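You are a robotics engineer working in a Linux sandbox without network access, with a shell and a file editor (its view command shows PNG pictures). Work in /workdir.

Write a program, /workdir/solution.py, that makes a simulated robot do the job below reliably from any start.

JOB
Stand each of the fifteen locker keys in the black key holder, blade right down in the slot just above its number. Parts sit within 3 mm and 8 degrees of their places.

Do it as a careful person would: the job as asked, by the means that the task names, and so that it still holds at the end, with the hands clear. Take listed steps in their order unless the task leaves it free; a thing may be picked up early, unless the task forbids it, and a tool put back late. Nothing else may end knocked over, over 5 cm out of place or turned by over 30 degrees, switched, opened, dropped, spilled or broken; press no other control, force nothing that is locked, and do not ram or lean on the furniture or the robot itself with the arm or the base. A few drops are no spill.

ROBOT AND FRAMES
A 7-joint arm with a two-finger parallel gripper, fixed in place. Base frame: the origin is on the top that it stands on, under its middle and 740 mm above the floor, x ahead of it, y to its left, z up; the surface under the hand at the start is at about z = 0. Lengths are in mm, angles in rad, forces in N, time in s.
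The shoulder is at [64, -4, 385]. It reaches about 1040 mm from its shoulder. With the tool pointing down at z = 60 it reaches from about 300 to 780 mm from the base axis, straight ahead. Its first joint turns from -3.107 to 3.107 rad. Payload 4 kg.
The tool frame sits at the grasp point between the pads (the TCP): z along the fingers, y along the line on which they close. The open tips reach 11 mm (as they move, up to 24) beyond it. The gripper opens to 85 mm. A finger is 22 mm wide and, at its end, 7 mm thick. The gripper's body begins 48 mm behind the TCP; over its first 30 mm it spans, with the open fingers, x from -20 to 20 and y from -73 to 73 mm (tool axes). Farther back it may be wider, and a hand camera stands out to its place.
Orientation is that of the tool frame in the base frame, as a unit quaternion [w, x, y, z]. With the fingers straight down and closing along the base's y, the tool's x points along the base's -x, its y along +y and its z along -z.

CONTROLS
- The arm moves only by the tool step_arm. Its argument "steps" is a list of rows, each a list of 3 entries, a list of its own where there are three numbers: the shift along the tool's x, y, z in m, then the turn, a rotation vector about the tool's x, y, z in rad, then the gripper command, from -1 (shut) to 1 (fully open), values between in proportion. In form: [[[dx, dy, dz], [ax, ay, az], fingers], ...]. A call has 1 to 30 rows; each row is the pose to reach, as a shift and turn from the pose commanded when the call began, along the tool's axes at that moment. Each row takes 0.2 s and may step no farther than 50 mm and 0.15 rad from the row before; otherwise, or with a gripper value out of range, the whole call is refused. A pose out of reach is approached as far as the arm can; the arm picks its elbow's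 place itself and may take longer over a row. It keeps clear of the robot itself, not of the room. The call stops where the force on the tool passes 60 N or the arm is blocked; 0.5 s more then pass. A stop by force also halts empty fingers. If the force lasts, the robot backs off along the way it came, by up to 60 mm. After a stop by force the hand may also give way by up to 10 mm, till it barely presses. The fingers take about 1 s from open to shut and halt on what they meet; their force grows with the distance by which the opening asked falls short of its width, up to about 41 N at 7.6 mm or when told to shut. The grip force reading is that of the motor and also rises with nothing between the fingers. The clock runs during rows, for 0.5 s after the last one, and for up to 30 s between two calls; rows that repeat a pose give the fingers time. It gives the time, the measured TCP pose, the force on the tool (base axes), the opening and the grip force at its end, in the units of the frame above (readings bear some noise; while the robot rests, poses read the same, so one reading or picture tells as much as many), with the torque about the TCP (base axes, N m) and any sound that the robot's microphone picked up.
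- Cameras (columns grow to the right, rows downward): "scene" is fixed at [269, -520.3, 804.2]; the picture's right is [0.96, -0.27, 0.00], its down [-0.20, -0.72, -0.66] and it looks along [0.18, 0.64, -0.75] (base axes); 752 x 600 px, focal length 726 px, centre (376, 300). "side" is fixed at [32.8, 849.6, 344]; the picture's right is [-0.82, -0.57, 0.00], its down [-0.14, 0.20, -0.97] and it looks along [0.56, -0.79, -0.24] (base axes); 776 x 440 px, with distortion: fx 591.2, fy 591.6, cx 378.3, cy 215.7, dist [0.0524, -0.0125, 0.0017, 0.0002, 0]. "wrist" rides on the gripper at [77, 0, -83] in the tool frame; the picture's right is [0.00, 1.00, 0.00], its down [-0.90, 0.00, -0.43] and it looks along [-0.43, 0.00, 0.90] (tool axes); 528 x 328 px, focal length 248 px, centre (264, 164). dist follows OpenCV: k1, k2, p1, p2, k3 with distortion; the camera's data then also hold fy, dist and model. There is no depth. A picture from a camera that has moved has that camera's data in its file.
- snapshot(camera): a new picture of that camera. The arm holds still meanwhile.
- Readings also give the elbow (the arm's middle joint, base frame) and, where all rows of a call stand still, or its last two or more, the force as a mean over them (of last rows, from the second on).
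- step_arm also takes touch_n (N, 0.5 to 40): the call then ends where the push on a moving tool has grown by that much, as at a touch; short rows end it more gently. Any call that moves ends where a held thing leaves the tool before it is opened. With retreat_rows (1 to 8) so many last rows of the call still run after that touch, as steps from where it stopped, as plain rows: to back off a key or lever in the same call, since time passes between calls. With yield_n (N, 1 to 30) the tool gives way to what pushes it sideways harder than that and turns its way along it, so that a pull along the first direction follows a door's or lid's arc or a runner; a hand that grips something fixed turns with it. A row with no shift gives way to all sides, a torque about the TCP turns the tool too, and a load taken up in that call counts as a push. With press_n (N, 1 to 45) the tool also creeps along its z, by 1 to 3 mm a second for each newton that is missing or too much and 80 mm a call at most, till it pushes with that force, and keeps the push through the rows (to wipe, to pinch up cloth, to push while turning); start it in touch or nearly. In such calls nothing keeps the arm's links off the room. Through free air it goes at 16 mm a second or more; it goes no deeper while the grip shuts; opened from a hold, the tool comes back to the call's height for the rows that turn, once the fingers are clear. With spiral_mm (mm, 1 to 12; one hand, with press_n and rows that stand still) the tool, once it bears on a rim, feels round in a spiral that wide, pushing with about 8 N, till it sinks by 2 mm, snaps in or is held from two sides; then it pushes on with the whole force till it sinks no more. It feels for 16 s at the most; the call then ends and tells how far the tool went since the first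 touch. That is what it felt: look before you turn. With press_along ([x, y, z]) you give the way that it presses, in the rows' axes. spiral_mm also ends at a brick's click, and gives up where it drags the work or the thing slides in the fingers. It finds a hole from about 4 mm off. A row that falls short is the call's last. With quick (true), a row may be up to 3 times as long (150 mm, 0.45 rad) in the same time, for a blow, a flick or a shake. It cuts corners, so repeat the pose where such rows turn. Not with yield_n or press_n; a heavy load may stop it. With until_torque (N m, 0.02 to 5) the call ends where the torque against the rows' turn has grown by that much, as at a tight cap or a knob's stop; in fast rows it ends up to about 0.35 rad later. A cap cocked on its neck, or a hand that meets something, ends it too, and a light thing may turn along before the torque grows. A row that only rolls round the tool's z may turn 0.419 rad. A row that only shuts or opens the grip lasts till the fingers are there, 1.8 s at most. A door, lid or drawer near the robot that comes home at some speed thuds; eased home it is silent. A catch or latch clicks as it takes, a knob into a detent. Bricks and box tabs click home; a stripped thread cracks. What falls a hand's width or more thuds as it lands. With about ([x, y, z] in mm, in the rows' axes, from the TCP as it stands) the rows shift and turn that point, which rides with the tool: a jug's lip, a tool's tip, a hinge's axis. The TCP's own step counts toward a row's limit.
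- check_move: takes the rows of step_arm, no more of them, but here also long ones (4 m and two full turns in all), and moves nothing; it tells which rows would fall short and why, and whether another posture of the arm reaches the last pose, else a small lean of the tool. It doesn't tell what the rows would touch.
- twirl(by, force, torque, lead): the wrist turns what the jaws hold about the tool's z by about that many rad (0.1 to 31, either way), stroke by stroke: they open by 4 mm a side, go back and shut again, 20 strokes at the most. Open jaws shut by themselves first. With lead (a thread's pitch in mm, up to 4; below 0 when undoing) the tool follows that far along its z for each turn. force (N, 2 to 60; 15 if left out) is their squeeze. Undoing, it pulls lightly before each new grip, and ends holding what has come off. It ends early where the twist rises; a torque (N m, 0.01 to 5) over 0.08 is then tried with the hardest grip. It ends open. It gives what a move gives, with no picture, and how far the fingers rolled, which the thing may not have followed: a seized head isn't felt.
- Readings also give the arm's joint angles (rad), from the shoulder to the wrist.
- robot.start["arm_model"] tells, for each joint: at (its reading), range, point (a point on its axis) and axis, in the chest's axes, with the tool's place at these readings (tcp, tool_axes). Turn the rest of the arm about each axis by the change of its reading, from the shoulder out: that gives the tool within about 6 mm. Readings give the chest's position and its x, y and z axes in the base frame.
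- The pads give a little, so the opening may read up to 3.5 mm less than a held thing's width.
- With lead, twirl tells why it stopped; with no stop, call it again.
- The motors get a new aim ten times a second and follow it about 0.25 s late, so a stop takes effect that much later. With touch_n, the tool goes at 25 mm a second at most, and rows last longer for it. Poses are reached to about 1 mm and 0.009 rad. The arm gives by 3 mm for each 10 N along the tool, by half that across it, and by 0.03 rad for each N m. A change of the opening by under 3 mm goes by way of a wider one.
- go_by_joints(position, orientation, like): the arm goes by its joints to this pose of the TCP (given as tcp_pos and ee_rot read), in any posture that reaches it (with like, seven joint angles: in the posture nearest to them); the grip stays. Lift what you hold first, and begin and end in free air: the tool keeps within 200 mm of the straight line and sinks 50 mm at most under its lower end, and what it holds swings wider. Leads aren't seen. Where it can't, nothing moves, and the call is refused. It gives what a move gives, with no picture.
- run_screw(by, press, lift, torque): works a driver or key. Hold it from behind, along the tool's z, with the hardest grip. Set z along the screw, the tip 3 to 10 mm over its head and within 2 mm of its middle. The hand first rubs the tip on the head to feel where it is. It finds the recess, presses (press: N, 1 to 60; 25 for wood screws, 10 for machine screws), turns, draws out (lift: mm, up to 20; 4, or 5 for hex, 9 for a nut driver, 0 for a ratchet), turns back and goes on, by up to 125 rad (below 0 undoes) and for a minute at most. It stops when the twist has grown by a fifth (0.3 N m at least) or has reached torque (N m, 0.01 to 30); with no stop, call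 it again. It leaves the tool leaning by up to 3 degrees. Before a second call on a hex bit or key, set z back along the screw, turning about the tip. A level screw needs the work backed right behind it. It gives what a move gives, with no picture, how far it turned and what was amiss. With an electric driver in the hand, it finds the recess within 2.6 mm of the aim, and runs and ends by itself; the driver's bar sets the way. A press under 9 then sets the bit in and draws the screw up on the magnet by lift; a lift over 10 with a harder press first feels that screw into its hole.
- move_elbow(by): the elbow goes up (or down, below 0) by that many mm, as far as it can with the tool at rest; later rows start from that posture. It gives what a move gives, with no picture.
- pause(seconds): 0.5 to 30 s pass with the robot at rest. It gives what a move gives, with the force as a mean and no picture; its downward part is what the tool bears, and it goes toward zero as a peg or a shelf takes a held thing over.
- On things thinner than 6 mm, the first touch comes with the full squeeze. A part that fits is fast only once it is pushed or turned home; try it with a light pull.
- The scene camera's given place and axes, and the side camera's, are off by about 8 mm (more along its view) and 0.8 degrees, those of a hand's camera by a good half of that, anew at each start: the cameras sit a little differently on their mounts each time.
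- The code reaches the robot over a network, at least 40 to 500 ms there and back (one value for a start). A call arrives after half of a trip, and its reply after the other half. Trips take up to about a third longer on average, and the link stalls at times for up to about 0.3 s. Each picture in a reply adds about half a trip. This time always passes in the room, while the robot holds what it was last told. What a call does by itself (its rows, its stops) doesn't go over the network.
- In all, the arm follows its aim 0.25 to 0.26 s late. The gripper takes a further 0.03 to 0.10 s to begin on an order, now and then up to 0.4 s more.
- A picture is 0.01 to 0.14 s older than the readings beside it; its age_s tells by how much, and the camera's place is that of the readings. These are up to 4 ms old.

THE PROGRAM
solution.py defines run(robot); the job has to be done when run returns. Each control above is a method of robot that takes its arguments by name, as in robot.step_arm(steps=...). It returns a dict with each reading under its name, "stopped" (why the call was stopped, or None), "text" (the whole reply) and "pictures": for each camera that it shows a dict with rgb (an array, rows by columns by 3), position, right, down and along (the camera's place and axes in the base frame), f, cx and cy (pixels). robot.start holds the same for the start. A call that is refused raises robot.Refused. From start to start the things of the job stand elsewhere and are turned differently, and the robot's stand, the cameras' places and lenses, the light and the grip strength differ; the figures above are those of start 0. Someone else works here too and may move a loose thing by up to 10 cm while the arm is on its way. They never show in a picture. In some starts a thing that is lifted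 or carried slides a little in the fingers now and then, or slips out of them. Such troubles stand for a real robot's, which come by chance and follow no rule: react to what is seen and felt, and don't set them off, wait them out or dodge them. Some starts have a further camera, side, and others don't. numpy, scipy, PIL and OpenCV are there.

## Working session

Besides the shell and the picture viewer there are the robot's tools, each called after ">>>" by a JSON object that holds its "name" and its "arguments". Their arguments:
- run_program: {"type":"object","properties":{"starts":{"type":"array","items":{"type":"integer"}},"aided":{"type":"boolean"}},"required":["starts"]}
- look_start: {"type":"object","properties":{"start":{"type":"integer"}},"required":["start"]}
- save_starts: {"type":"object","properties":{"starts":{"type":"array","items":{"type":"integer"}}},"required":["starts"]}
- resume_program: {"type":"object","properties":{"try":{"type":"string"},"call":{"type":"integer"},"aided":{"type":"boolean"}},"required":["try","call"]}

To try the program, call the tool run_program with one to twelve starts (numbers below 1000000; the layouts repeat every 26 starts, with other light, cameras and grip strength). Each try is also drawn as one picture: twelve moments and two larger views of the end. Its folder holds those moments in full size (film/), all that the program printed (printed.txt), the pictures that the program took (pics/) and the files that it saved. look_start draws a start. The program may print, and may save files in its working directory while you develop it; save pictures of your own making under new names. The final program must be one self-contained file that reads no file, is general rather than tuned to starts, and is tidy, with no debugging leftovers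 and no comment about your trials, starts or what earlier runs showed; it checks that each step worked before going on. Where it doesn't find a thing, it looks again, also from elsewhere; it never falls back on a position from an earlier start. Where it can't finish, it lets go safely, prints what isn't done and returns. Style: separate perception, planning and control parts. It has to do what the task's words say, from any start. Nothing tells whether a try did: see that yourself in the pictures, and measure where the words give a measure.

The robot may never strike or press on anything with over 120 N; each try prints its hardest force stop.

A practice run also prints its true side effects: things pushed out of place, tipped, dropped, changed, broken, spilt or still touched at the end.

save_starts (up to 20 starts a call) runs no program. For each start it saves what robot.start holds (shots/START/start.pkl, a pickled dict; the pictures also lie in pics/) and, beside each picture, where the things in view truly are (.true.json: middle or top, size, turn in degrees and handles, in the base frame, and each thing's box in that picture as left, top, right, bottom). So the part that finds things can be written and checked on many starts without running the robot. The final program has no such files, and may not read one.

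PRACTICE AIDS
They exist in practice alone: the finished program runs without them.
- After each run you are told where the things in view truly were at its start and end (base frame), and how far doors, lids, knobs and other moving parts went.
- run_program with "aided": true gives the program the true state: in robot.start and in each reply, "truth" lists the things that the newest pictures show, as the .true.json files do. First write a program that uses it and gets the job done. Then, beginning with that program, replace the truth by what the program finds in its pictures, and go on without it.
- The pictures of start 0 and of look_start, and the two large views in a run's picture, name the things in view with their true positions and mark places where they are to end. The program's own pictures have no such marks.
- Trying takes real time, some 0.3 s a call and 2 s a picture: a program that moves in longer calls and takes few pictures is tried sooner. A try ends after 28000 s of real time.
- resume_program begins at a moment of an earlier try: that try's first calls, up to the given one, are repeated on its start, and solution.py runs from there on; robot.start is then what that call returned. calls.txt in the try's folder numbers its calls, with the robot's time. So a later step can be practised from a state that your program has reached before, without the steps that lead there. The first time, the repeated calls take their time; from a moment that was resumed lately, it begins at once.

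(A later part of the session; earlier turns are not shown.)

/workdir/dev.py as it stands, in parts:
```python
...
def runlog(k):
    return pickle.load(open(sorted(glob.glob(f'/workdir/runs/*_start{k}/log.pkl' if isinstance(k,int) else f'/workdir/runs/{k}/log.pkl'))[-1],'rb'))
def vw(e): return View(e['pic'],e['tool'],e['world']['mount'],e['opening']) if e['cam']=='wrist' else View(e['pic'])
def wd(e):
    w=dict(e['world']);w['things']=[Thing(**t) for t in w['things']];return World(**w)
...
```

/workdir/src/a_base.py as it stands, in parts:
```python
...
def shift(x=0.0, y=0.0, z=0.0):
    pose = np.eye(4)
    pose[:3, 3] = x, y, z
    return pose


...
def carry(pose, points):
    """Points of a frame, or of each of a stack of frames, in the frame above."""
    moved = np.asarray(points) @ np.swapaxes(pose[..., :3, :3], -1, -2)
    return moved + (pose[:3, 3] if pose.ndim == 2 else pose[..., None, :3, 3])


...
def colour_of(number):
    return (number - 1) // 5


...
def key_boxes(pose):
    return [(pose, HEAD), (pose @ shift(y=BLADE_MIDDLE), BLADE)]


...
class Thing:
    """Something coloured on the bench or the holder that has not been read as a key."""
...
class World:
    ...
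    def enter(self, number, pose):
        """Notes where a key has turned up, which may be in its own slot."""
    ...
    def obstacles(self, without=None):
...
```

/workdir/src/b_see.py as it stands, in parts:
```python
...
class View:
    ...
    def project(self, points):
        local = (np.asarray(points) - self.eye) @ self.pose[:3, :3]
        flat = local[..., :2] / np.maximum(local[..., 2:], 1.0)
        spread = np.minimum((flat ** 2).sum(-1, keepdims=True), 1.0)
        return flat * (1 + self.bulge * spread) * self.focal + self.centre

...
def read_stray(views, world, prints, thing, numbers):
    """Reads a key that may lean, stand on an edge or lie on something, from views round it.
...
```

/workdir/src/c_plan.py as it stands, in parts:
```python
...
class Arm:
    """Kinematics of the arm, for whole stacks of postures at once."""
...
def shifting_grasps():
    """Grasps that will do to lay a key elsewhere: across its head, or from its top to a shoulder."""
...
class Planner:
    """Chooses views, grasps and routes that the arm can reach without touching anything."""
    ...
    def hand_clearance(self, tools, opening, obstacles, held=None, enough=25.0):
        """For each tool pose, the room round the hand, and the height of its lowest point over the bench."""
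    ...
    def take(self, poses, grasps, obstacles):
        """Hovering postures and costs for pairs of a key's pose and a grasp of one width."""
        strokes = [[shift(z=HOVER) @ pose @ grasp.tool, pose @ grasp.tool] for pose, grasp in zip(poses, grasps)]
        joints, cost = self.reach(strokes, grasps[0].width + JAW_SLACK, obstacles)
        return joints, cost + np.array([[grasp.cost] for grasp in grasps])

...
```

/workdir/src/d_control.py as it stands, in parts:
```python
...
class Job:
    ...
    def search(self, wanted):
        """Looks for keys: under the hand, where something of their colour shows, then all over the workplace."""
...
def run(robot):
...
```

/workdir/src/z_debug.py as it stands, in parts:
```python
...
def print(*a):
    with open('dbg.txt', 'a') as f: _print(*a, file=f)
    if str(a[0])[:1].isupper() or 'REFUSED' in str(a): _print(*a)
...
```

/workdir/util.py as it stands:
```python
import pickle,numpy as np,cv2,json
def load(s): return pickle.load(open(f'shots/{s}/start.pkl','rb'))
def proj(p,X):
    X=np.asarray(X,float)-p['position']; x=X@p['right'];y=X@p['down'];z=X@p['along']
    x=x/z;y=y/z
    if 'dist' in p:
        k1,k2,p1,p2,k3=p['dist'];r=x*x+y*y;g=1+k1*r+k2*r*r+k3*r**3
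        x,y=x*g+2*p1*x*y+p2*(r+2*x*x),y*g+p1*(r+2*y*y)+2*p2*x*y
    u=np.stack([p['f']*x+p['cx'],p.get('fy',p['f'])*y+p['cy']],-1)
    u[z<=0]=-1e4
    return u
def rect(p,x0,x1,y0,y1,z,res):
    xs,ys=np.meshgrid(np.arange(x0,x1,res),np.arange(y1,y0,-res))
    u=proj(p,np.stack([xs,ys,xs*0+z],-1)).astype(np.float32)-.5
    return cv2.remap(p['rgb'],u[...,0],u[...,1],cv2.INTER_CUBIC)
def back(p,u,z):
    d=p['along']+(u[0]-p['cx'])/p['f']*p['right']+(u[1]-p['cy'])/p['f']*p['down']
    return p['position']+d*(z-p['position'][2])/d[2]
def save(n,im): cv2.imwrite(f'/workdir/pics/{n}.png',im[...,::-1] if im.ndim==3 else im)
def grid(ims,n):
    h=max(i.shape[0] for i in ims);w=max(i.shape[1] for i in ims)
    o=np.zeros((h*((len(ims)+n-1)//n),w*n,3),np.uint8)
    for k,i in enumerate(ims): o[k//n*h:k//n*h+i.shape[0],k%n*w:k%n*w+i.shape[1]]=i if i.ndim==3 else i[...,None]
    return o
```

>>> {"name": "run_program", "arguments": {"starts": [0,3,30,32], "aided": true}}

```text
start 0: the program ran to its end; ended at 6276 s after 3538 calls; force stops 0; side effects: none; picture: runs/011_start0/film.png
truly, at the start (base frame, mm): locker one key middle [335.0, 61.0, 6.0], turned -141.0 degrees; locker two key middle [554.0, 361.0, 6.0], turned -133.0 degrees; locker three key middle [663.0, 316.0, 6.0], turned -125.0 degrees; locker four key middle [502.0, 268.0, 6.0], turned 157.0 degrees; locker five key middle [408.0, -60.0, 6.0], turned -136.0 degrees; locker six key middle [464.0, -107.0, 6.0], turned -153.0 degrees; locker seven key middle [848.0, 214.0, 6.0], turned -159.0 degrees; locker eight key middle [452.0, -186.0, 6.0], turned -159.0 degrees; locker nine key middle [793.0, 79.0, 6.0], turned -108.0 degrees; locker ten key middle [355.0, -85.0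, 6.0], turned -135.0 degrees; locker eleven key middle [379.0, 131.0, 6.0], turned -73.0 degrees; locker twelve key middle [810.0, 298.0, 6.0], turned -101.0 degrees; locker thirteen key middle [281.0, -50.0, 6.0], turned -141.0 degrees; locker fourteen key middle [425.0, 208.0, 6.0], turned 149.0 degrees; locker fifteen key middle [744.0, 221.0, 6.0], turned -133.0 degrees
truly, at the end (base frame, mm): locker one key middle [690.0, 122.0, 35.0], turned 42.0 degrees; locker two key middle [528.0, -234.0, 14.0], turned 123.0 degrees; locker three key middle [561.0, -383.0, 14.0], turned -128.0 degrees; locker four key middle [480.0, -340.0, 14.0], turned -7.0 degrees; locker five key middle [543.0, -25.0, 35.0], turned 45.0 degrees; locker six key middle [650.0, 162.0, 35.0], turned 45.0 degrees; locker seven key middle [613.0, 125.0, 35.0], turned 45.0 degrees; locker eight key middle [576.0, 88.0, 35.0], turned 44.0 degrees; locker nine key middle [540.0, 51.0, 35.0], turned -131.0 degrees; locker ten key middle [502.0, 14.0, 35.0], turned 45.0 degrees; locker eleven key middle [611.0, 202.0, 35.0], turned -135.0 degrees; locker twelve key middle [573.0, 164.0, 35.0], turned 45.0 degrees; locker thirteen key middle [537.0, 127.0, 35.0], turned -135.0 degrees; locker fourteen key middle [500.0, 91.0, 35.0], turned 45.0 degrees; locker fifteen key middle [463.0, 54.0, 35.0], turned 45.0 degrees; cable guard middle [280.0, -266.0, 20.0], turned -135.0 degrees
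Chaos drop 1 [-69.57   8.97 105.17]
Key 1: dropped on purpose
Chaos drop 4 [ 99.22  63.02 106.27]
Key 4: dropped on purpose
Key 4: there is no free way for the arm
Chaos drop 3 [-80.94  15.86 107.27]
Key 3: dropped on purpose
Chaos drop 5 [140.21  78.11 105.57]
Key 5: dropped on purpose
Chaos drop 2 [-117.22   64.11  106.77]
Key 2: dropped on purpose
Chaos drop 6 [-180.65   13.02  104.47]
Key 6: dropped on purpose
Chaos drop 9 [124.6  -17.24 105.87]
Key 9: dropped on purpose
Chaos drop 10 [146.69 -33.49 105.07]
Key 10: dropped on purpose
Chaos drop 7 [  0.66 -12.16 105.67]
Key 7: dropped on purpose
Chaos drop 8 [-34.52 -49.25 105.67]
Key 8: dropped on purpose
Chaos drop 11 [-102.95  -69.92  105.47]
Key 11: dropped on purpose
2168 go_by_joints REFUSED it found no way there; nothing moved
Chaos drop 15 [137.6   31.8  103.77]
Key 15: dropped on purpose
Chaos drop 14 [ 82.16 -97.8  104.27]
Key 14: dropped on purpose
Chaos drop 13 [ -2.18 -67.73 108.67]
Key 13: dropped on purpose
Chaos drop 12 [-87.26 -18.91 105.77]
Key 12: dropped on purpose
Key 3: there is no free way for the arm
Key 3: there is no free way for the arm
Key 3: there is no free way for the arm
Key 4: there is no free way for the arm
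Key 4: there is no free way for the arm
Key 4: there is no free way for the arm
Key 2: there is no free way for the arm
Key 2: there is no free way for the arm
Key 3: there is no free way for the arm
Key 3: there is no free way for the arm
Key 4: there is no free way for the arm
Key 4: there is no free way for the arm
Not done: keys [2, 3, 4] were not seen to stand in their slots.
real 5870.466426849365 cpu 764.865009146

start 3: the program ran to its end; ended at 2606 s after 1571 calls; force stops 0; side effects: none; picture: runs/011_start3/film.png
truly, at the start (base frame, mm): locker one key middle [288.0, -148.0, 6.0], turned -136.0 degrees; locker two key middle [748.0, -182.0, 6.0], turned 171.0 degrees; locker three key middle [620.0, -75.0, 6.0], turned -151.0 degrees; locker four key middle [476.0, -99.0, 6.0], turned 91.0 degrees; locker five key middle [280.0, -291.0, 6.0], turned -178.0 degrees; locker six key middle [322.0, -478.0, 6.0], turned 135.0 degrees; locker seven key middle [773.0, -365.0, 6.0], turned 162.0 degrees; locker eight key middle [263.0, -371.0, 6.0], turned -176.0 degrees; locker nine key middle [608.0, -487.0, 6.0], turned -171.0 degrees; locker ten key middle [201.0, -397.0, 6.0], turned -176.0 degrees; locker eleven key middle [362.0, -119.0, 6.0], turned -107.0 degrees; locker twelve key middle [771.0, -273.0, 6.0], turned -147.0 degrees; locker thirteen key middle [151.0, -232.0, 6.0], turned 160.0 degrees; locker fourteen key middle [547.0, -161.0, 6.0], turned 93.0 degrees; locker fifteen key middle [680.0, -172.0, 6.0], turned 153.0 degrees
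truly, at the end (base frame, mm): locker one key middle [574.0, -351.0, 35.0], turned 179.0 degrees; locker two key middle [522.0, -351.0, 35.0], turned -177.0 degrees; locker three key middle [470.0, -351.0, 35.0], turned 0.0 degrees; locker four key middle [418.0, -351.0, 35.0], turned -177.0 degrees; locker five key middle [366.0, -351.0, 35.0], turned 180.0 degrees; locker six key middle [574.0, -295.0, 35.0], turned -179.0 degrees; locker seven key middle [522.0, -295.0, 35.0], turned 0.0 degrees; locker eight key middle [470.0, -295.0, 35.0], turned 180.0 degrees; locker nine key middle [418.0, -295.0, 35.0], turned 180.0 degrees; locker ten key middle [366.0, -295.0, 35.0], turned 3.0 degrees; locker eleven key middle [574.0, -239.0, 35.0], turned 180.0 degrees; locker twelve key middle [522.0, -239.0, 35.0], turned 0.0 degrees; locker thirteen key middle [347.0, -275.0, 46.0], turned -154.0 degrees; locker fourteen key middle [418.0, -239.0, 35.0], turned 1.0 degrees; locker fifteen key middle [366.0, -239.0, 35.0], turned -180.0 degrees; brass bush middle [50.0, -156.0, 14.0], turned 180.0 degrees
Chaos drop 5 [ 66.67  14.39 103.86]
Key 5: dropped on purpose
Chaos drop 1 [-95.25  70.51 105.16]
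Key 1: dropped on purpose
Chaos drop 4 [ 70.29  -8.61 103.86]
Key 4: dropped on purpose
Chaos drop 3 [-63.46  75.42 105.26]
Key 3: dropped on purpose
Chaos drop 2 [-90.71  -8.69 106.16]
Key 2: dropped on purpose
Chaos drop 8 [-64.94  36.02 105.66]
Key 8: dropped on purpose
Chaos drop 6 [-106.11   -7.    103.76]
Key 6: dropped on purpose
Chaos drop 9 [ 65.82 -85.31 106.26]
Key 9: dropped on purpose
Chaos drop 10 [161.77  20.54 103.96]
Key 10: dropped on purpose
Chaos drop 7 [-60.78 -83.58 104.76]
Key 7: dropped on purpose
Key 7: the key slipped out of the fingers
1035 go_by_joints REFUSED it found no way there; nothing moved
Chaos drop 14 [  66.16 -156.71  106.16]
Key 14: dropped on purpose
Chaos drop 15 [121.02 -66.88 104.96]
Key 15: dropped on purpose
Chaos drop 11 [ -52.75 -126.07  107.26]
Key 11: dropped on purpose
Chaos drop 12 [ -62.45 -139.48  106.36]
Key 12: dropped on purpose
Chaos drop 13 [ 35.73 -86.83 105.36]
Key 13: dropped on purpose
Key 13: the key was not found
Key 13: the key was not found
Key 13: the key was not found
Key 13: the key was not found
Key 13: the key was not found
Key 13: the key was not found
Key 13: the key was not found
Not done: keys [13] were not seen to stand in their slots.
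real 2454.5239844322205 cpu 242.95756212

start 30: the program ran to its end; ended at 6562 s after 3666 calls; force stops 0; side effects: none; picture: runs/011_start30/film.png
truly, at the start (base frame, mm): locker one key middle [371.0, 97.0, 6.0], turned -103.0 degrees; locker two key middle [580.0, 493.0, 6.0], turned -144.0 degrees; locker three key middle [616.0, 388.0, 6.0], turned -123.0 degrees; locker four key middle [505.0, 353.0, 6.0], turned 112.0 degrees; locker five key middle [432.0, 24.0, 6.0], turned -150.0 degrees; locker six key middle [548.0, -52.0, 6.0], turned -172.0 degrees; locker seven key middle [862.0, 311.0, 6.0], turned -96.0 degrees; locker eight key middle [485.0, -133.0, 6.0], turned -145.0 degrees; locker nine key middle [837.0, 186.0, 6.0], turned -148.0 degrees; locker ten key middle [430.0, -70.0, 6.0], turned -157.0 degrees; locker eleven key middle [389.0, 238.0, 6.0], turned -42.0 degrees; locker twelve key middle [760.0, 412.0, 6.0], turned -117.0 degrees; locker thirteen key middle [314.0, 204.0, 6.0], turned -152.0 degrees; locker fourteen key middle [481.0, 268.0, 6.0], turned 161.0 degrees; locker fifteen key middle [683.0, 313.0, 6.0], turned -113.0 degrees
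truly, at the end (base frame, mm): locker one key middle [690.0, 193.0, 35.0], turned 44.0 degrees; locker two key middle [653.0, 157.0, 35.0], turned -134.0 degrees; locker three key middle [616.0, 120.0, 35.0], turned -134.0 degrees; locker four key middle [579.0, 83.0, 35.0], turned -135.0 degrees; locker five key middle [543.0, 46.0, 35.0], turned -135.0 degrees; locker six key middle [650.0, 233.0, 35.0], turned -136.0 degrees; locker seven key middle [613.0, 196.0, 35.0], turned 45.0 degrees; locker eight key middle [577.0, 159.0, 35.0], turned -132.0 degrees; locker nine key middle [539.0, 122.0, 35.0], turned -128.0 degrees; locker ten key middle [503.0, 86.0, 35.0], turned 45.0 degrees; locker eleven key middle [611.0, 272.0, 35.0], turned 45.0 degrees; locker twelve key middle [365.0, -35.0, 14.0], turned -151.0 degrees; locker thirteen key middle [537.0, 199.0, 35.0], turned -135.0 degrees; locker fourteen key middle [500.0, 162.0, 35.0], turned -132.0 degrees; locker fifteen key middle [463.0, 125.0, 35.0], turned -135.0 degrees; brass bush middle [181.0, -40.0, 14.0], turned -135.0 degrees
Chaos drop 1 [-68.08  32.83 105.36]
Key 1: dropped on purpose
Chaos drop 3 [-36.55  74.99 106.36]
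Key 3: dropped on purpose
Chaos drop 5 [108.93 -11.02 108.16]
Key 5: dropped on purpose
Chaos drop 4 [ 40.62 -16.28 106.66]
Key 4: dropped on purpose
Chaos drop 2 [-106.5   115.77  104.26]
Key 2: dropped on purpose
Chaos drop 6 [-94.06 -84.27 106.66]
Key 6: dropped on purpose
Chaos drop 9 [ 64.04 -46.6  104.96]
Key 9: dropped on purpose
Chaos drop 10 [120.25 -34.49 103.96]
Key 10: dropped on purpose
Chaos drop 8 [ -1.81   3.65 104.76]
Key 8: dropped on purpose
Chaos drop 7 [-55.26 -13.05 105.96]
Key 7: dropped on purpose
Chaos drop 14 [  58.89 -108.9   104.76]
Key 14: dropped on purpose
Chaos drop 15 [ 28.97 -74.76 104.86]
Key 15: dropped on purpose
Key 15: there is no free way for the arm
Key 15: the key was not found
Chaos drop 11 [-82.6  -87.24 106.06]
Key 11: dropped on purpose
Key 11: there is no free way for the arm
Key 11: the key was not found
Chaos drop 13 [ 56.4  -56.93 106.16]
Key 13: dropped on purpose
Chaos drop 12 [-126.89  -16.12  106.96]
Key 12: dropped on purpose
Not done: keys [12] were not seen to stand in their slots.
real 5971.287072181702 cpu 694.701424883

start 32: the program ran to its end; ended at 5118 s after 2735 calls; force stops 0; side effects: none; picture: runs/011_start32/film.png
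truly, at the start (base frame, mm): locker one key middle [169.0, 280.0, 6.0], turned -75.0 degrees; locker two key middle [149.0, 659.0, 6.0], turned -89.0 degrees; locker three key middle [244.0, 686.0, 6.0], turned -104.0 degrees; locker four key middle [150.0, 573.0, 6.0], turned 152.0 degrees; locker five key middle [284.0, 265.0, 6.0], turned -89.0 degrees; locker six key middle [495.0, 361.0, 6.0], turned -108.0 degrees; locker seven key middle [542.0, 625.0, 6.0], turned -101.0 degrees; locker eight key middle [467.0, 265.0, 6.0], turned -100.0 degrees; locker nine key middle [410.0, 700.0, 6.0], turned -81.0 degrees; locker ten key middle [364.0, 247.0, 6.0], turned -100.0 degrees; locker eleven key middle [136.0, 469.0, 6.0], turned 12.0 degrees; locker twelve key middle [401.0, 794.0, 6.0], turned -93.0 degrees; locker thirteen key middle [296.0, 163.0, 6.0], turned -110.0 degrees; locker fourteen key middle [197.0, 492.0, 6.0], turned 165.0 degrees; locker fifteen key middle [333.0, 659.0, 6.0], turned -95.0 degrees
truly, at the end (base frame, mm): locker one key middle [401.0, 575.0, 35.0], turned 90.0 degrees; locker two key middle [401.0, 522.0, 35.0], turned -91.0 degrees; locker three key middle [401.0, 471.0, 35.0], turned 90.0 degrees; locker four key middle [401.0, 418.0, 35.0], turned -90.0 degrees; locker five key middle [401.0, 367.0, 35.0], turned 90.0 degrees; locker six key middle [345.0, 575.0, 35.0], turned 91.0 degrees; locker seven key middle [345.0, 523.0, 35.0], turned 90.0 degrees; locker eight key middle [345.0, 471.0, 35.0], turned 90.0 degrees; locker nine key middle [345.0, 419.0, 35.0], turned 90.0 degrees; locker ten key middle [345.0, 367.0, 35.0], turned -91.0 degrees; locker eleven key middle [289.0, 575.0, 35.0], turned 91.0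 degrees; locker twelve key middle [289.0, 523.0, 35.0], turned -90.0 degrees; locker thirteen key middle [289.0, 471.0, 35.0], turned -90.0 degrees; locker fourteen key middle [289.0, 419.0, 35.0], turned -90.0 degrees; locker fifteen key middle [289.0, 367.0, 35.0], turned -90.0 degrees; brass bush middle [206.0, 50.0, 14.0], turned -90.0 degrees
Chaos drop 5 [164.57  14.1  106.42]
Key 5: dropped on purpose
Key 3: the fingers did not close on the key
Chaos drop 3 [-10.82  -6.61 107.42]
Key 3: dropped on purpose
Chaos drop 1 [-116.11  -17.98  105.52]
Key 1: dropped on purpose
Chaos drop 4 [ 76.1  118.34 106.62]
Key 4: dropped on purpose
Chaos drop 2 [-87.83  13.94 104.02]
Key 2: dropped on purpose
Chaos drop 6 [-132.5   -26.89  104.82]
Key 6: dropped on purpose
Chaos drop 8 [-35.88 -60.23 104.82]
Key 8: dropped on purpose
Key 8: the key was not found
Key 8: the key was not found
Chaos drop 10 [ 85.52 -56.75 105.62]
Key 10: dropped on purpose
Chaos drop 9 [ 90.28  -3.75 105.22]
Key 9: dropped on purpose
Chaos drop 7 [-46.28 -58.64 106.82]
Key 7: dropped on purpose
Key 7: the key does not show in the fingers
Key 7: the key does not show in the fingers
Chaos drop 15 [  81.56 -122.35  106.52]
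Key 15: dropped on purpose
Chaos drop 14 [ 51.63 -77.07 104.42]
Key 14: dropped on purpose
Chaos drop 11 [-44.82  -6.74 106.32]
Key 11: dropped on purpose
Chaos drop 13 [-27.38 -64.52 104.62]
Key 13: dropped on purpose
Chaos drop 12 [-24.16 -92.22 106.82]
Key 12: dropped on purpose
Key 12: the hand was stopped over the slot
All keys stand in their slots.
real 4537.840156078339 cpu 474.025427547
```

```bash
cd /workdir; for s in 0 3 30 32; do echo $s drags $(grep -c '^drag' runs/011_start$s/dbg.txt) strays $(grep -c '^read_stray' runs/011_start$s/dbg.txt) none $(grep -c '^read_stray.*None' runs/011_start$s/dbg.txt); done; cat > ev.sh <<'E'
#!/bin/sh
grep -E '^(Chaos|Key|read_stray|drag|plan|CRASH|Stopped)' /workdir/runs/$1/dbg.txt | grep -v 'on purpose\|NOPLAN' | sed -E "s/array//g; s/\.[0-9]+,/&/g; s/ +/ /g; s/read_stray \(([0-9]+), \(\[[^]]*\]\), \[[^]]*\],/rs \1/; s/'mid', \(\[[^]]*\]\), 'inholder',//; s/ cost.*//; s/[][(),']//g; s/ +/ /g; s/([0-9]{2,})\.[0-9]*/\1/g"
E
chmod +x ev.sh; ./ev.sh 011_start3 | head -120
```

```text
0 drags 73 strays 109 none 15
3 drags 7 strays 23 none 1
30 drags 65 strays 95 none 8
32 drags 38 strays 66 none 6
plan KEY 5 holder w28 spin-0 lean28
Chaos drop 5 66 14 103
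rs 5 5 110 -32 5.52 up -0. -0.01 1. 
plan KEY 5 holder w28 spin-0 lean28
plan KEY 1 holder w28 spin-0 lean32
Chaos drop 1 -95 70 105
rs 4 1 -50 196 -26 up -0.01 -0.01 1. 
plan KEY 1 holder w28 spin-0 lean28
plan KEY 4 holder w28 spin-0 lean28
Chaos drop 4 70 -8.61 103
rs 5 4 34 59 5.52 up -0. -0. 1.
plan KEY 4 holder w28 spin-0 lean32
plan KEY 3 holder w28 spin-0 lean32
Chaos drop 3 -63 75 105
rs 5 3 -29 28 5.3 up 0. 0. 1.
plan KEY 3 holder w28 spin-0 lean32
plan KEY 2 bench w28 spin-0 lean-24
plan KEY 2 holder w28 spin-0 lean36
Chaos drop 2 -90 -8.69 106
rs 5 None
rs 9 2 -76 62 12 up 1. -0.02 0.01
drag 0. -0. -1. -14 -53 0. 
rs 4 2 -82 166 -26 up -0.01 0. 1. 
plan KEY 2 bench w28 spin180 lean-8
plan KEY 2 holder w28 spin-0 lean28
plan KEY 8 holder w28 spin-0 lean32
Chaos drop 8 -64 36 105
rs 5 8 -73 36 5.04 up 0.02 -0. 1. 
plan KEY 8 bench w30 spin90 lean0
plan KEY 8 holder w28 spin-0 lean36
plan KEY 6 holder w28 spin-0 lean28
Chaos drop 6 -106 -7. 103
rs 5 6 -70 22 5.5 up -0. 0. 1.
plan KEY 6 bench w30 spin90 lean8
plan KEY 6 holder w28 spin-0 lean36
plan KEY 9 bench w28 spin-0 lean-32
plan KEY 9 holder w28 spin-0 lean32
Chaos drop 9 65 -85 106
rs 5 9 66 26 13 up -1. -0. 0.02
drag 0. 0. -1. -38 38 0. 
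rs 5 9 77 16 13 up 1. -0.01 0.01
drag 0. 0. -1. -7.75 28 0. 
rs 5 9 81 -4.2 13 up -1. -0.02 0.01
drag 0. -0. -1. -14 25 0. 
rs 5 9 90 -23 13 up -1. -0.04 0. 
drag 0. -0. -1. -30 0.02 0. 
rs 5 9 114 -22 13 up -1. -0.01 0.03
drag 0. 0. -1. -30 0.02 0. 
rs 4 9 198 -45 -26 up 0.01 -0. 1. 
plan KEY 9 bench w28 spin180 lean16
plan KEY 9 holder w28 spin-0 lean32
plan KEY 10 holder w28 spin-0 lean28
Chaos drop 10 161 20 103
rs 4 10 272 88 -26 up 0. -0.01 1. 
plan KEY 10 holder w28 spin-0 lean28
plan KEY 7 bench w30 spin90 lean-24
plan KEY 7 holder w28 spin-0 lean32
Chaos drop 7 -60 -83 104
rs 5 7 -45 19 5.63 up -0. -0. 1.
plan KEY 7 bench w30 spin90 lean8
Key 7: the key slipped out of the fingers
rs 4 7 64 178 -26 up -0.01 -0. 1. 
plan KEY 7 holder w28 spin-0 lean36
plan KEY 14 bench w28 spin-0 lean0
plan KEY 14 holder w28 spin-0 lean36
Chaos drop 14 66 -156 106
rs 5 14 113 -36 5.28 up 0. -0.01 1. 
plan KEY 14 holder w28 spin-0 lean36
plan KEY 15 holder w28 spin-0 lean28
Chaos drop 15 121 -66 104
rs 4 15 8.49 -115 -26 up 0.01 -0.01 1. 
plan KEY 15 bench w30 spin90 lean16
plan KEY 15 holder w28 spin-0 lean28
plan KEY 11 holder w28 spin-0 lean36
Chaos drop 11 -52 -126 107
rs 5 11 -113 -35 5.44 up -0. 0. 1.
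plan KEY 11 holder w28 spin-0 lean36
plan KEY 12 bench w28 spin-0 lean-32
plan KEY 12 holder w28 spin-0 lean36
Chaos drop 12 -62 -139 106
rs 4 12 38 -186 -26 up 0. -0.02 1. 
plan KEY 12 bench w28 spin180 lean8
plan KEY 12 holder w28 spin-0 lean36
plan KEY 13 holder w28 spin-0 lean32
Chaos drop 13 35 -86 105
rs 5 13 81 -41 14 up 0.01 -1. 0. 
drag 0. -0. -1. -103 -59 0. 
Key 13: the key was not found
Key 13: the key was not found
Key 13: the key was not found
Key 13: the key was not found
Key 13: the key was not found
Key 13: the key was not found
Key 13: the key was not found
```

```bash
cd /workdir && cat > cases.py <<'E'
from dev import *
def cases(runs):
    """worlds at the first picture after each read_stray; and failed reads"""
    good=[];bad=[]
    for r in runs:
        R=runlog(r);L=R['log'];ls=open(f'runs/{r}/dbg.txt').read().split('\n');pic=0;fresh=False
        for j,l in enumerate(ls):
            m=re.search(r'\] pic(\d+)',l)
            if m: pic=int(m[1])
            if l.startswith('Chaos') or 'slipped' in l: fresh=True
            if l.startswith('read_stray'):
                m=re.match(r'read_stray \((\d+), array\((\[.*?\])\), (\[.*?\]), (None|\(\d+)',l)
                nv,place,nums=int(m[1]),np.array(eval(m[2])),eval(m[3])
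                if m[4]=='None': bad.append(dict(run=r,pic=pic,nv=nv,place=place,nums=nums,views=L[pic-nv+1:pic+1],prints=R['prints']))
                elif pic+1<len(L):
                    n=int(m[4][1:]);w=dict(L[pic]['world']);w['loose']=dict(w['loose'])
                    nx=L[pic+1]['world']
                    K=nx['loose'].get(n)
                    if K is None or ls[j+1].startswith('plan ('):
                        if not (fresh or np.random.rand()<0.15): continue
                        f=read_stray([vw(e) for e in L[pic-nv+1:pic+1]],wd(L[pic]),R['prints'],Thing(colour_of(n),place),nums)
                        if f is None: continue
                        K=f[1]
                    good.append(dict(run=r,pic=pic,n=n,K=K,world=w,fresh=fresh,plan=ls[j+1][:40]));fresh=False
    return good,bad
if __name__=='__main__':
    g,b=cases(sys.argv[2:]);pickle.dump((g,b),open(sys.argv[1],'wb'));print(len(g),len(b))
E
export OMP_NUM_THREADS=1 OPENBLAS_NUM_THREADS=1; (python3 cases.py c1.pkl 011_start0 011_start3 & python3 cases.py c2.pkl 011_start30 011_start32; wait); python3 - <<'E'
from dev import *
from collections import Counter
g=[];b=[]
for f in ('c1.pkl','c2.pkl'):
    x,y=pickle.load(open(f,'rb'));g+=x;b+=y
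pickle.dump((g,b),open('c.pkl','wb'))
C=Counter()
for c in g:
    if c['fresh']:
        u=np.abs(c['K'][2,:3]);z=c['K'][2,3]
        kind=('side','end','flat')[u.argmax()] if u.max()>0.98 else 'tilt'
        C[kind,'holder' if z>32 else 'bench','NOPLAN' in c['plan']]+=1
print(sorted(C.items()))
for c in b: print(c['run'][4:],c['pic'],c['nv'],c['nums'],carry(inv(c['views'][0]['world']['holder']),c['place']).round(),end=' | ')
E
```

```text
54 16
63 14
[(('end', 'bench', True), 1), (('end', 'holder', True), 2), (('flat', 'bench', False), 20), (('flat', 'holder', False), 22), (('flat', 'holder', True), 3), (('side', 'bench', True), 5), (('side', 'holder', True), 5), (('tilt', 'bench', True), 1)]
start0 79 4 [4] [321. 199. -25.] | start0 95 4 [4] [338. 199. -25.] | start0 105 4 [4] [356. 217. -25.] | start0 114 4 [4] [364. 243. -25.] | start0 126 5 [3] [ 15.  99. -25.] | start0 248 4 [3] [291. 274. -25.] | start0 533 4 [2] [305. 197. -25.] | start0 550 4 [2] [309. 205. -25.] | start0 567 4 [2] [307. 205. -25.] | start0 584 4 [2] [304. 204. -25.] | start0 608 4 [2] [301. 205. -25.] | start0 730 4 [3] [294. 275. -25.] | start0 739 4 [3] [297. 297. -25.] | start0 747 3 [3] [315. 315. -25.] | start0 754 3 [3] [334. 321. -25.] | start3 70 5 [2] [-76.  63.   7.] | start30 15 5 [2] [ 426. -141.  -25.] | start30 18 8 [2] [ 426. -141.  -25.] | start30 217 3 [15] [460.  41. -25.] | start30 221 7 [15] [460.  41. -25.] | start30 235 4 [11, 15] [459.  35. -25.] | start30 240 3 [11, 15] [459.  42. -25.] | start30 244 7 [11, 15] [459.  42. -25.] | start30 282 5 [11, 12] [-125. -108.  -25.] | start32 94 5 [8] [-73.  36.   7.] | start32 225 5 [11] [-78.  16.   7.] | start32 439 5 [8] [-32.  46.   7.] | start32 451 5 [8] [-67.  27.   7.] | start32 479 4 [11] [459.  39. -25.] | start32 483 8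 [11] [459.  39. -25.] | 
```

```bash
cd /workdir && cat > cp.py <<'E'
from dev import *
def setup(c):
    s=int(c['run'].split('start')[1]);d=load(s%26);arm=Arm(d)
    w=wd(c);w.loose=dict(w.loose);w.enter(c['n'],c['K']);return Planner(arm,w),np.array(d['joint angles'])
def kind(c):
    u=np.abs(c['K'][2,:3]);return (('side','end','flat')[u.argmax()] if u.max()>0.98 else 'tilt')+('H' if c['K'][2,3]>32 else 'b')
def desc(g):
    y=g.tool[:3,1];return f"w{g.width:.0f}s{np.degrees(np.arctan2(y[1],y[0])):.0f}l{np.degrees(np.arcsin(-g.tool[2,0])):.0f}"
E
python3 - <<'E'
from cp import *
g,b=pickle.load(open('c.pkl','rb'))
for k in ('sideb','endb'):
  c=[c for c in g if c['fresh'] and kind(c)==k][0];P,q=setup(c);n=c['n'];print(k,carry(inv(P.world.holder),c['K'][:3,3]),P.world.things)
  for gr in shifting_grasps():
    T=c['K']@gr.tool
    if T[2,2]<-0.6:
        print(desc(gr),np.ravel(P.hand_clearance(T[None],gr.width+12,P.world.obstacles(n))),P.hand_clearance(np.array([shift(z=h)@T for h in range(0,50,5)]),gr.width+12,key_boxes(c['K']))[0].min().round(1),P.take([c['K']],[gr],P.world.obstacles(n))[1].min())
E
```

```text
sideb [163.48 159.67 -18.69] []
w30s90l-64 [  9.78 -13.38] -0.9 inf
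w30s90l-56 [ -7.01 -12.74] -1.0 inf
w30s90l-48 [-25.76 -13.06] -0.9 inf
w30s90l-40 [-29.64 -15.15] -1.3 inf
w30s-90l40 [ -6.79 -13.72] -1.3 inf
endb [  12.86 -129.9   -17.17] [Thing(colour=1, place=array([390.43, 502.14,  39.38])), Thing(colour=0, place=array([190.81,  44.34,   7.38])), Thing(colour=2, place=array([381.79,  -1.6 ,   7.38]))]
w28s-0l-64 [0.19 7.23] 6.0 inf
w28s-0l-56 [0.34 4.72] 6.0 inf
w28s-0l-48 [0.47 2.4 ] 6.0 inf
w28s-0l-40 [-3.73  0.33] 6.0 inf
w28s180l40 [-3.73  0.33] 6.0 inf
```

```bash
cd /workdir && python3 - <<'E'
import subprocess
for s in (0,3,30,32):
    ls=subprocess.run(['./ev.sh',f'011_start{s}'],capture_output=True,text=True).stdout.split('\n');ls=[l for l in ls if 'None' not in l]
    for i,l in enumerate(ls):
        if l.startswith('drag') and ls[i-1].startswith('rs') and abs(float(ls[i-1].split()[-1]))>0.2: print(s,' | '.join(ls[i-1:i+3]))
E
grep -A12 '^drag' runs/011_start3/dbg.txt | tail -13 | cut -c1-140; grep -B8 -m1 'no free way' runs/011_start30/dbg.txt | cut -c1-160;  grep -B8 -m1 'no free way' runs/011_start0/dbg.txt | cut -c1-160; grep -B3 -E 'does not show|stopped over' runs/011_start32/dbg.txt | cut -c1-160
```

```text
0 rs 5 14 66 -29 5.68 up 0. 0.01 1.  | drag -0. 0. -1. -0.15 55 0.  | rs 5 14 54 -40 5.75 up 0.01 -0.01 1.  | plan KEY 14 holder w28 spin-0 lean44
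30 rs 5 13 13 -27 6.07 up 0. -0. 1. | drag -0. -0. -1. 0.01 30 0.  | rs 5 13 -3.84 -43 6.26 up -0.01 0.01 1.  | plan KEY 13 bench w28 spin180 lean8
32 rs 3 1 -253 44 -22 up -0.1 -0.2 0.97 | drag 0.17 0.17 -0.97 -120 0.08 0.  | rs 3 1 -254 43 -22 up -0.1 -0.17 0.98 | drag 0.17 0.17 -0.97 -120 0.08 0. 
32 rs 3 1 -254 43 -22 up -0.1 -0.17 0.98 | drag 0.17 0.17 -0.97 -120 0.08 0.  | rs 3 1 -254 37 -24 up -0.01 -0.15 0.99 | plan KEY 1 bench w28 spin-0 lean-56
32 rs 5 7 -120 32 5.77 up 0.01 0. 1.  | drag 0. -0. -1. -60 60 0.  | rs 4 7 -156 70 -26 up 0.01 0. 1.  | plan KEY 7 bench w30 spin-90 lean-8
drag (array([ 0., -0., -1.]), array([-103.95,  -59.95,    0.  ]))
  [1343] step t2286.8 p[ 384.1 -239.   129. ] f[-0.3  0.   0.4] w0.1  
  [1344] go_b t2288.7 p[ 386.1 -246.2  135.1] f[-0.6 -0.5  0.2] w0.1 dq 0.04 
  [1345] go_b t2290.2 p[ 388.3 -253.6  141.5] f[ 0.2  0.9 -0.5] w0.1 dq 0.03 
  [1346] step t2292.4 p[ 388.8 -252.7  109.7] f[0.  0.4 1.6] w0.1  STOP stopped in row 4: the force on the tool changed by as much as was as
  [1347] step t2293.2 p[ 389.1 -253.   109.6] f[ 0.2 -0.2  4.4] w0.1  
  [1348] step t2298.7 p[ 283.8 -312.6  107.8] f[-0.4  0.2  0.2] w0.1  
  [1349] step t2299.4 p[ 284.4 -312.8  120.4] f[ 0.  -0.1  0.7] w0.1  
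  [1350] step t2301.2 p[ 284.3 -313.3  120.7] f[-0.8 -0.6  0.5] w70.3  
  [1351] go_b t2305.0 p[ 244.6 -341.7  156.8] f[ 0.8  0.1 -0.2] w70.3 dq 0.01 
  [1353] pic238 wrist
update_world ([], [(0, [431.0, -147.0, -25.0])])
  [1354] pic239 scene
  [1139] pic210 wrist
update_world ([11, 12, 13], [(0, [416.0, -149.0, -25.0]), (2, [458.0, 45.0, -25.0])])
  [1140] go_b t2088.0 p[ 322.9 -162.    84.7] f[-0.5  0.2 -0.8] w70.9 dq 0.01 
  [1142] pic211 wrist
update_world ([11, 12, 13], [(2, [460.0, 40.0, -25.0]), (0, [416.0, -149.0, -25.0])])
  [1143] go_b t2092.3 p[ 306.5 -185.4  112.5] f[-0.1 -0.7 -0.8] w70.9 dq 0.01 
  [1144] go_b t2094.7 p[ 289.5 -208.2   89.9] f[0.3 0.6 0.4] w70.9 dq 0.01 
  [1146] pic212 wrist
Key 15: there is no free way for the arm
  [542] go_b t1020.5 p[ 457.3 -296.6  327.3] f[ 0.3 -0.5 -0.6] w70.0 dq 0.02 
  [543] go_b t1022.7 p[ 452.2 -286.8  333.4] f[-0.2 -0.8  0.2] w70.0 dq 0.02 
  [544] go_b t1024.9 p[ 451.1 -285.   114.5] f[0.3 1.2 1.4] w70.0 dq 0.01 
  [546] pic117 wrist
read_stray (7, array([ 491.59, -341.25,    7.43]), [4], (4, 'mid', array([ 479.18, -339.48,   14.17]), 'inholder', array([364.4 , 242.25, -18.31]), 'up', array(
plan (4, 'NOPLAN')
drag (array([-0.17, -0.17, -0.97]), array([ 21.27, -21.15,   0.  ]))
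  [547] step t1031.5 p[ 451.3 -284.6  114.4] f[-0.6 -0.2  0.4] w0.0  
Key 4: there is no free way for the arm
  [910] step t1717.4 p[323.4 521.9  89.9] f[-0.5  0.6  0.7] w27.8  
  [912] pic160 wrist
fit_head (7, None)
Key 7: the key does not show in the fingers
--
  [952] step t1801.1 p[323.9 522.   90.6] f[ 0.   0.5 -0.1] w28.1  
  [954] pic167 wrist
fit_head (7, None)
Key 7: the key does not show in the fingers
--
  [2268] go_b t4247.7 p[346.5 456.  136.3] f[ 0.2  0.3 -0.8] w27.9 dq 0.03 
  [2269] go_b t4251.5 p[267.8 522.8 125.8] f[ 0.3 -0.9  0. ] w27.9 dq 0.01 
  [2270] step t4253.4 p[268.3 522.8 110.4] f[0.  0.1 0.5] w27.9  STOP stopped in row 3: the force on the tool changed by as much as was asked; the commanded pos
Key 12: the hand was stopped over the slot
```

```bash
cd /workdir && python3 - <<'E'
from dev import *
g,b=pickle.load(open('c.pkl','rb'))
ims=[]
def crop(e,p,t):
    v=vw(e);x,y=v.project(p);im=cv2.getRectSubPix(np.array(e['pic']['rgb']),(110,90),(int(x),int(y)));im=cv2.resize(im,None,fx=2,fy=2,interpolation=cv2.INTER_CUBIC);cv2.putText(im,t,(5,15),0,.5,(0,255,0),1);return im
for c in b:
    if c['nv']==5 and c['pic']!=15:
        ims+=[crop(e,c['place'],f"{c['run'][9:]} {c['pic']} {c['nums']}") for e in c['views']]
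L=runlog('011_start3')['log'];ls=open('runs/011_start3/dbg.txt').read();i=int(re.search(r'pic(\d+)',ls[ls.rindex('\ndrag'):])[1])
ims+=[crop(L[j],np.array([347,-275,46.]),f'3 {j}') for j in (i,i+2,i+3,i+4,i+5)]
save('a',grid(ims,5))
E
```

```text
(no output)
```

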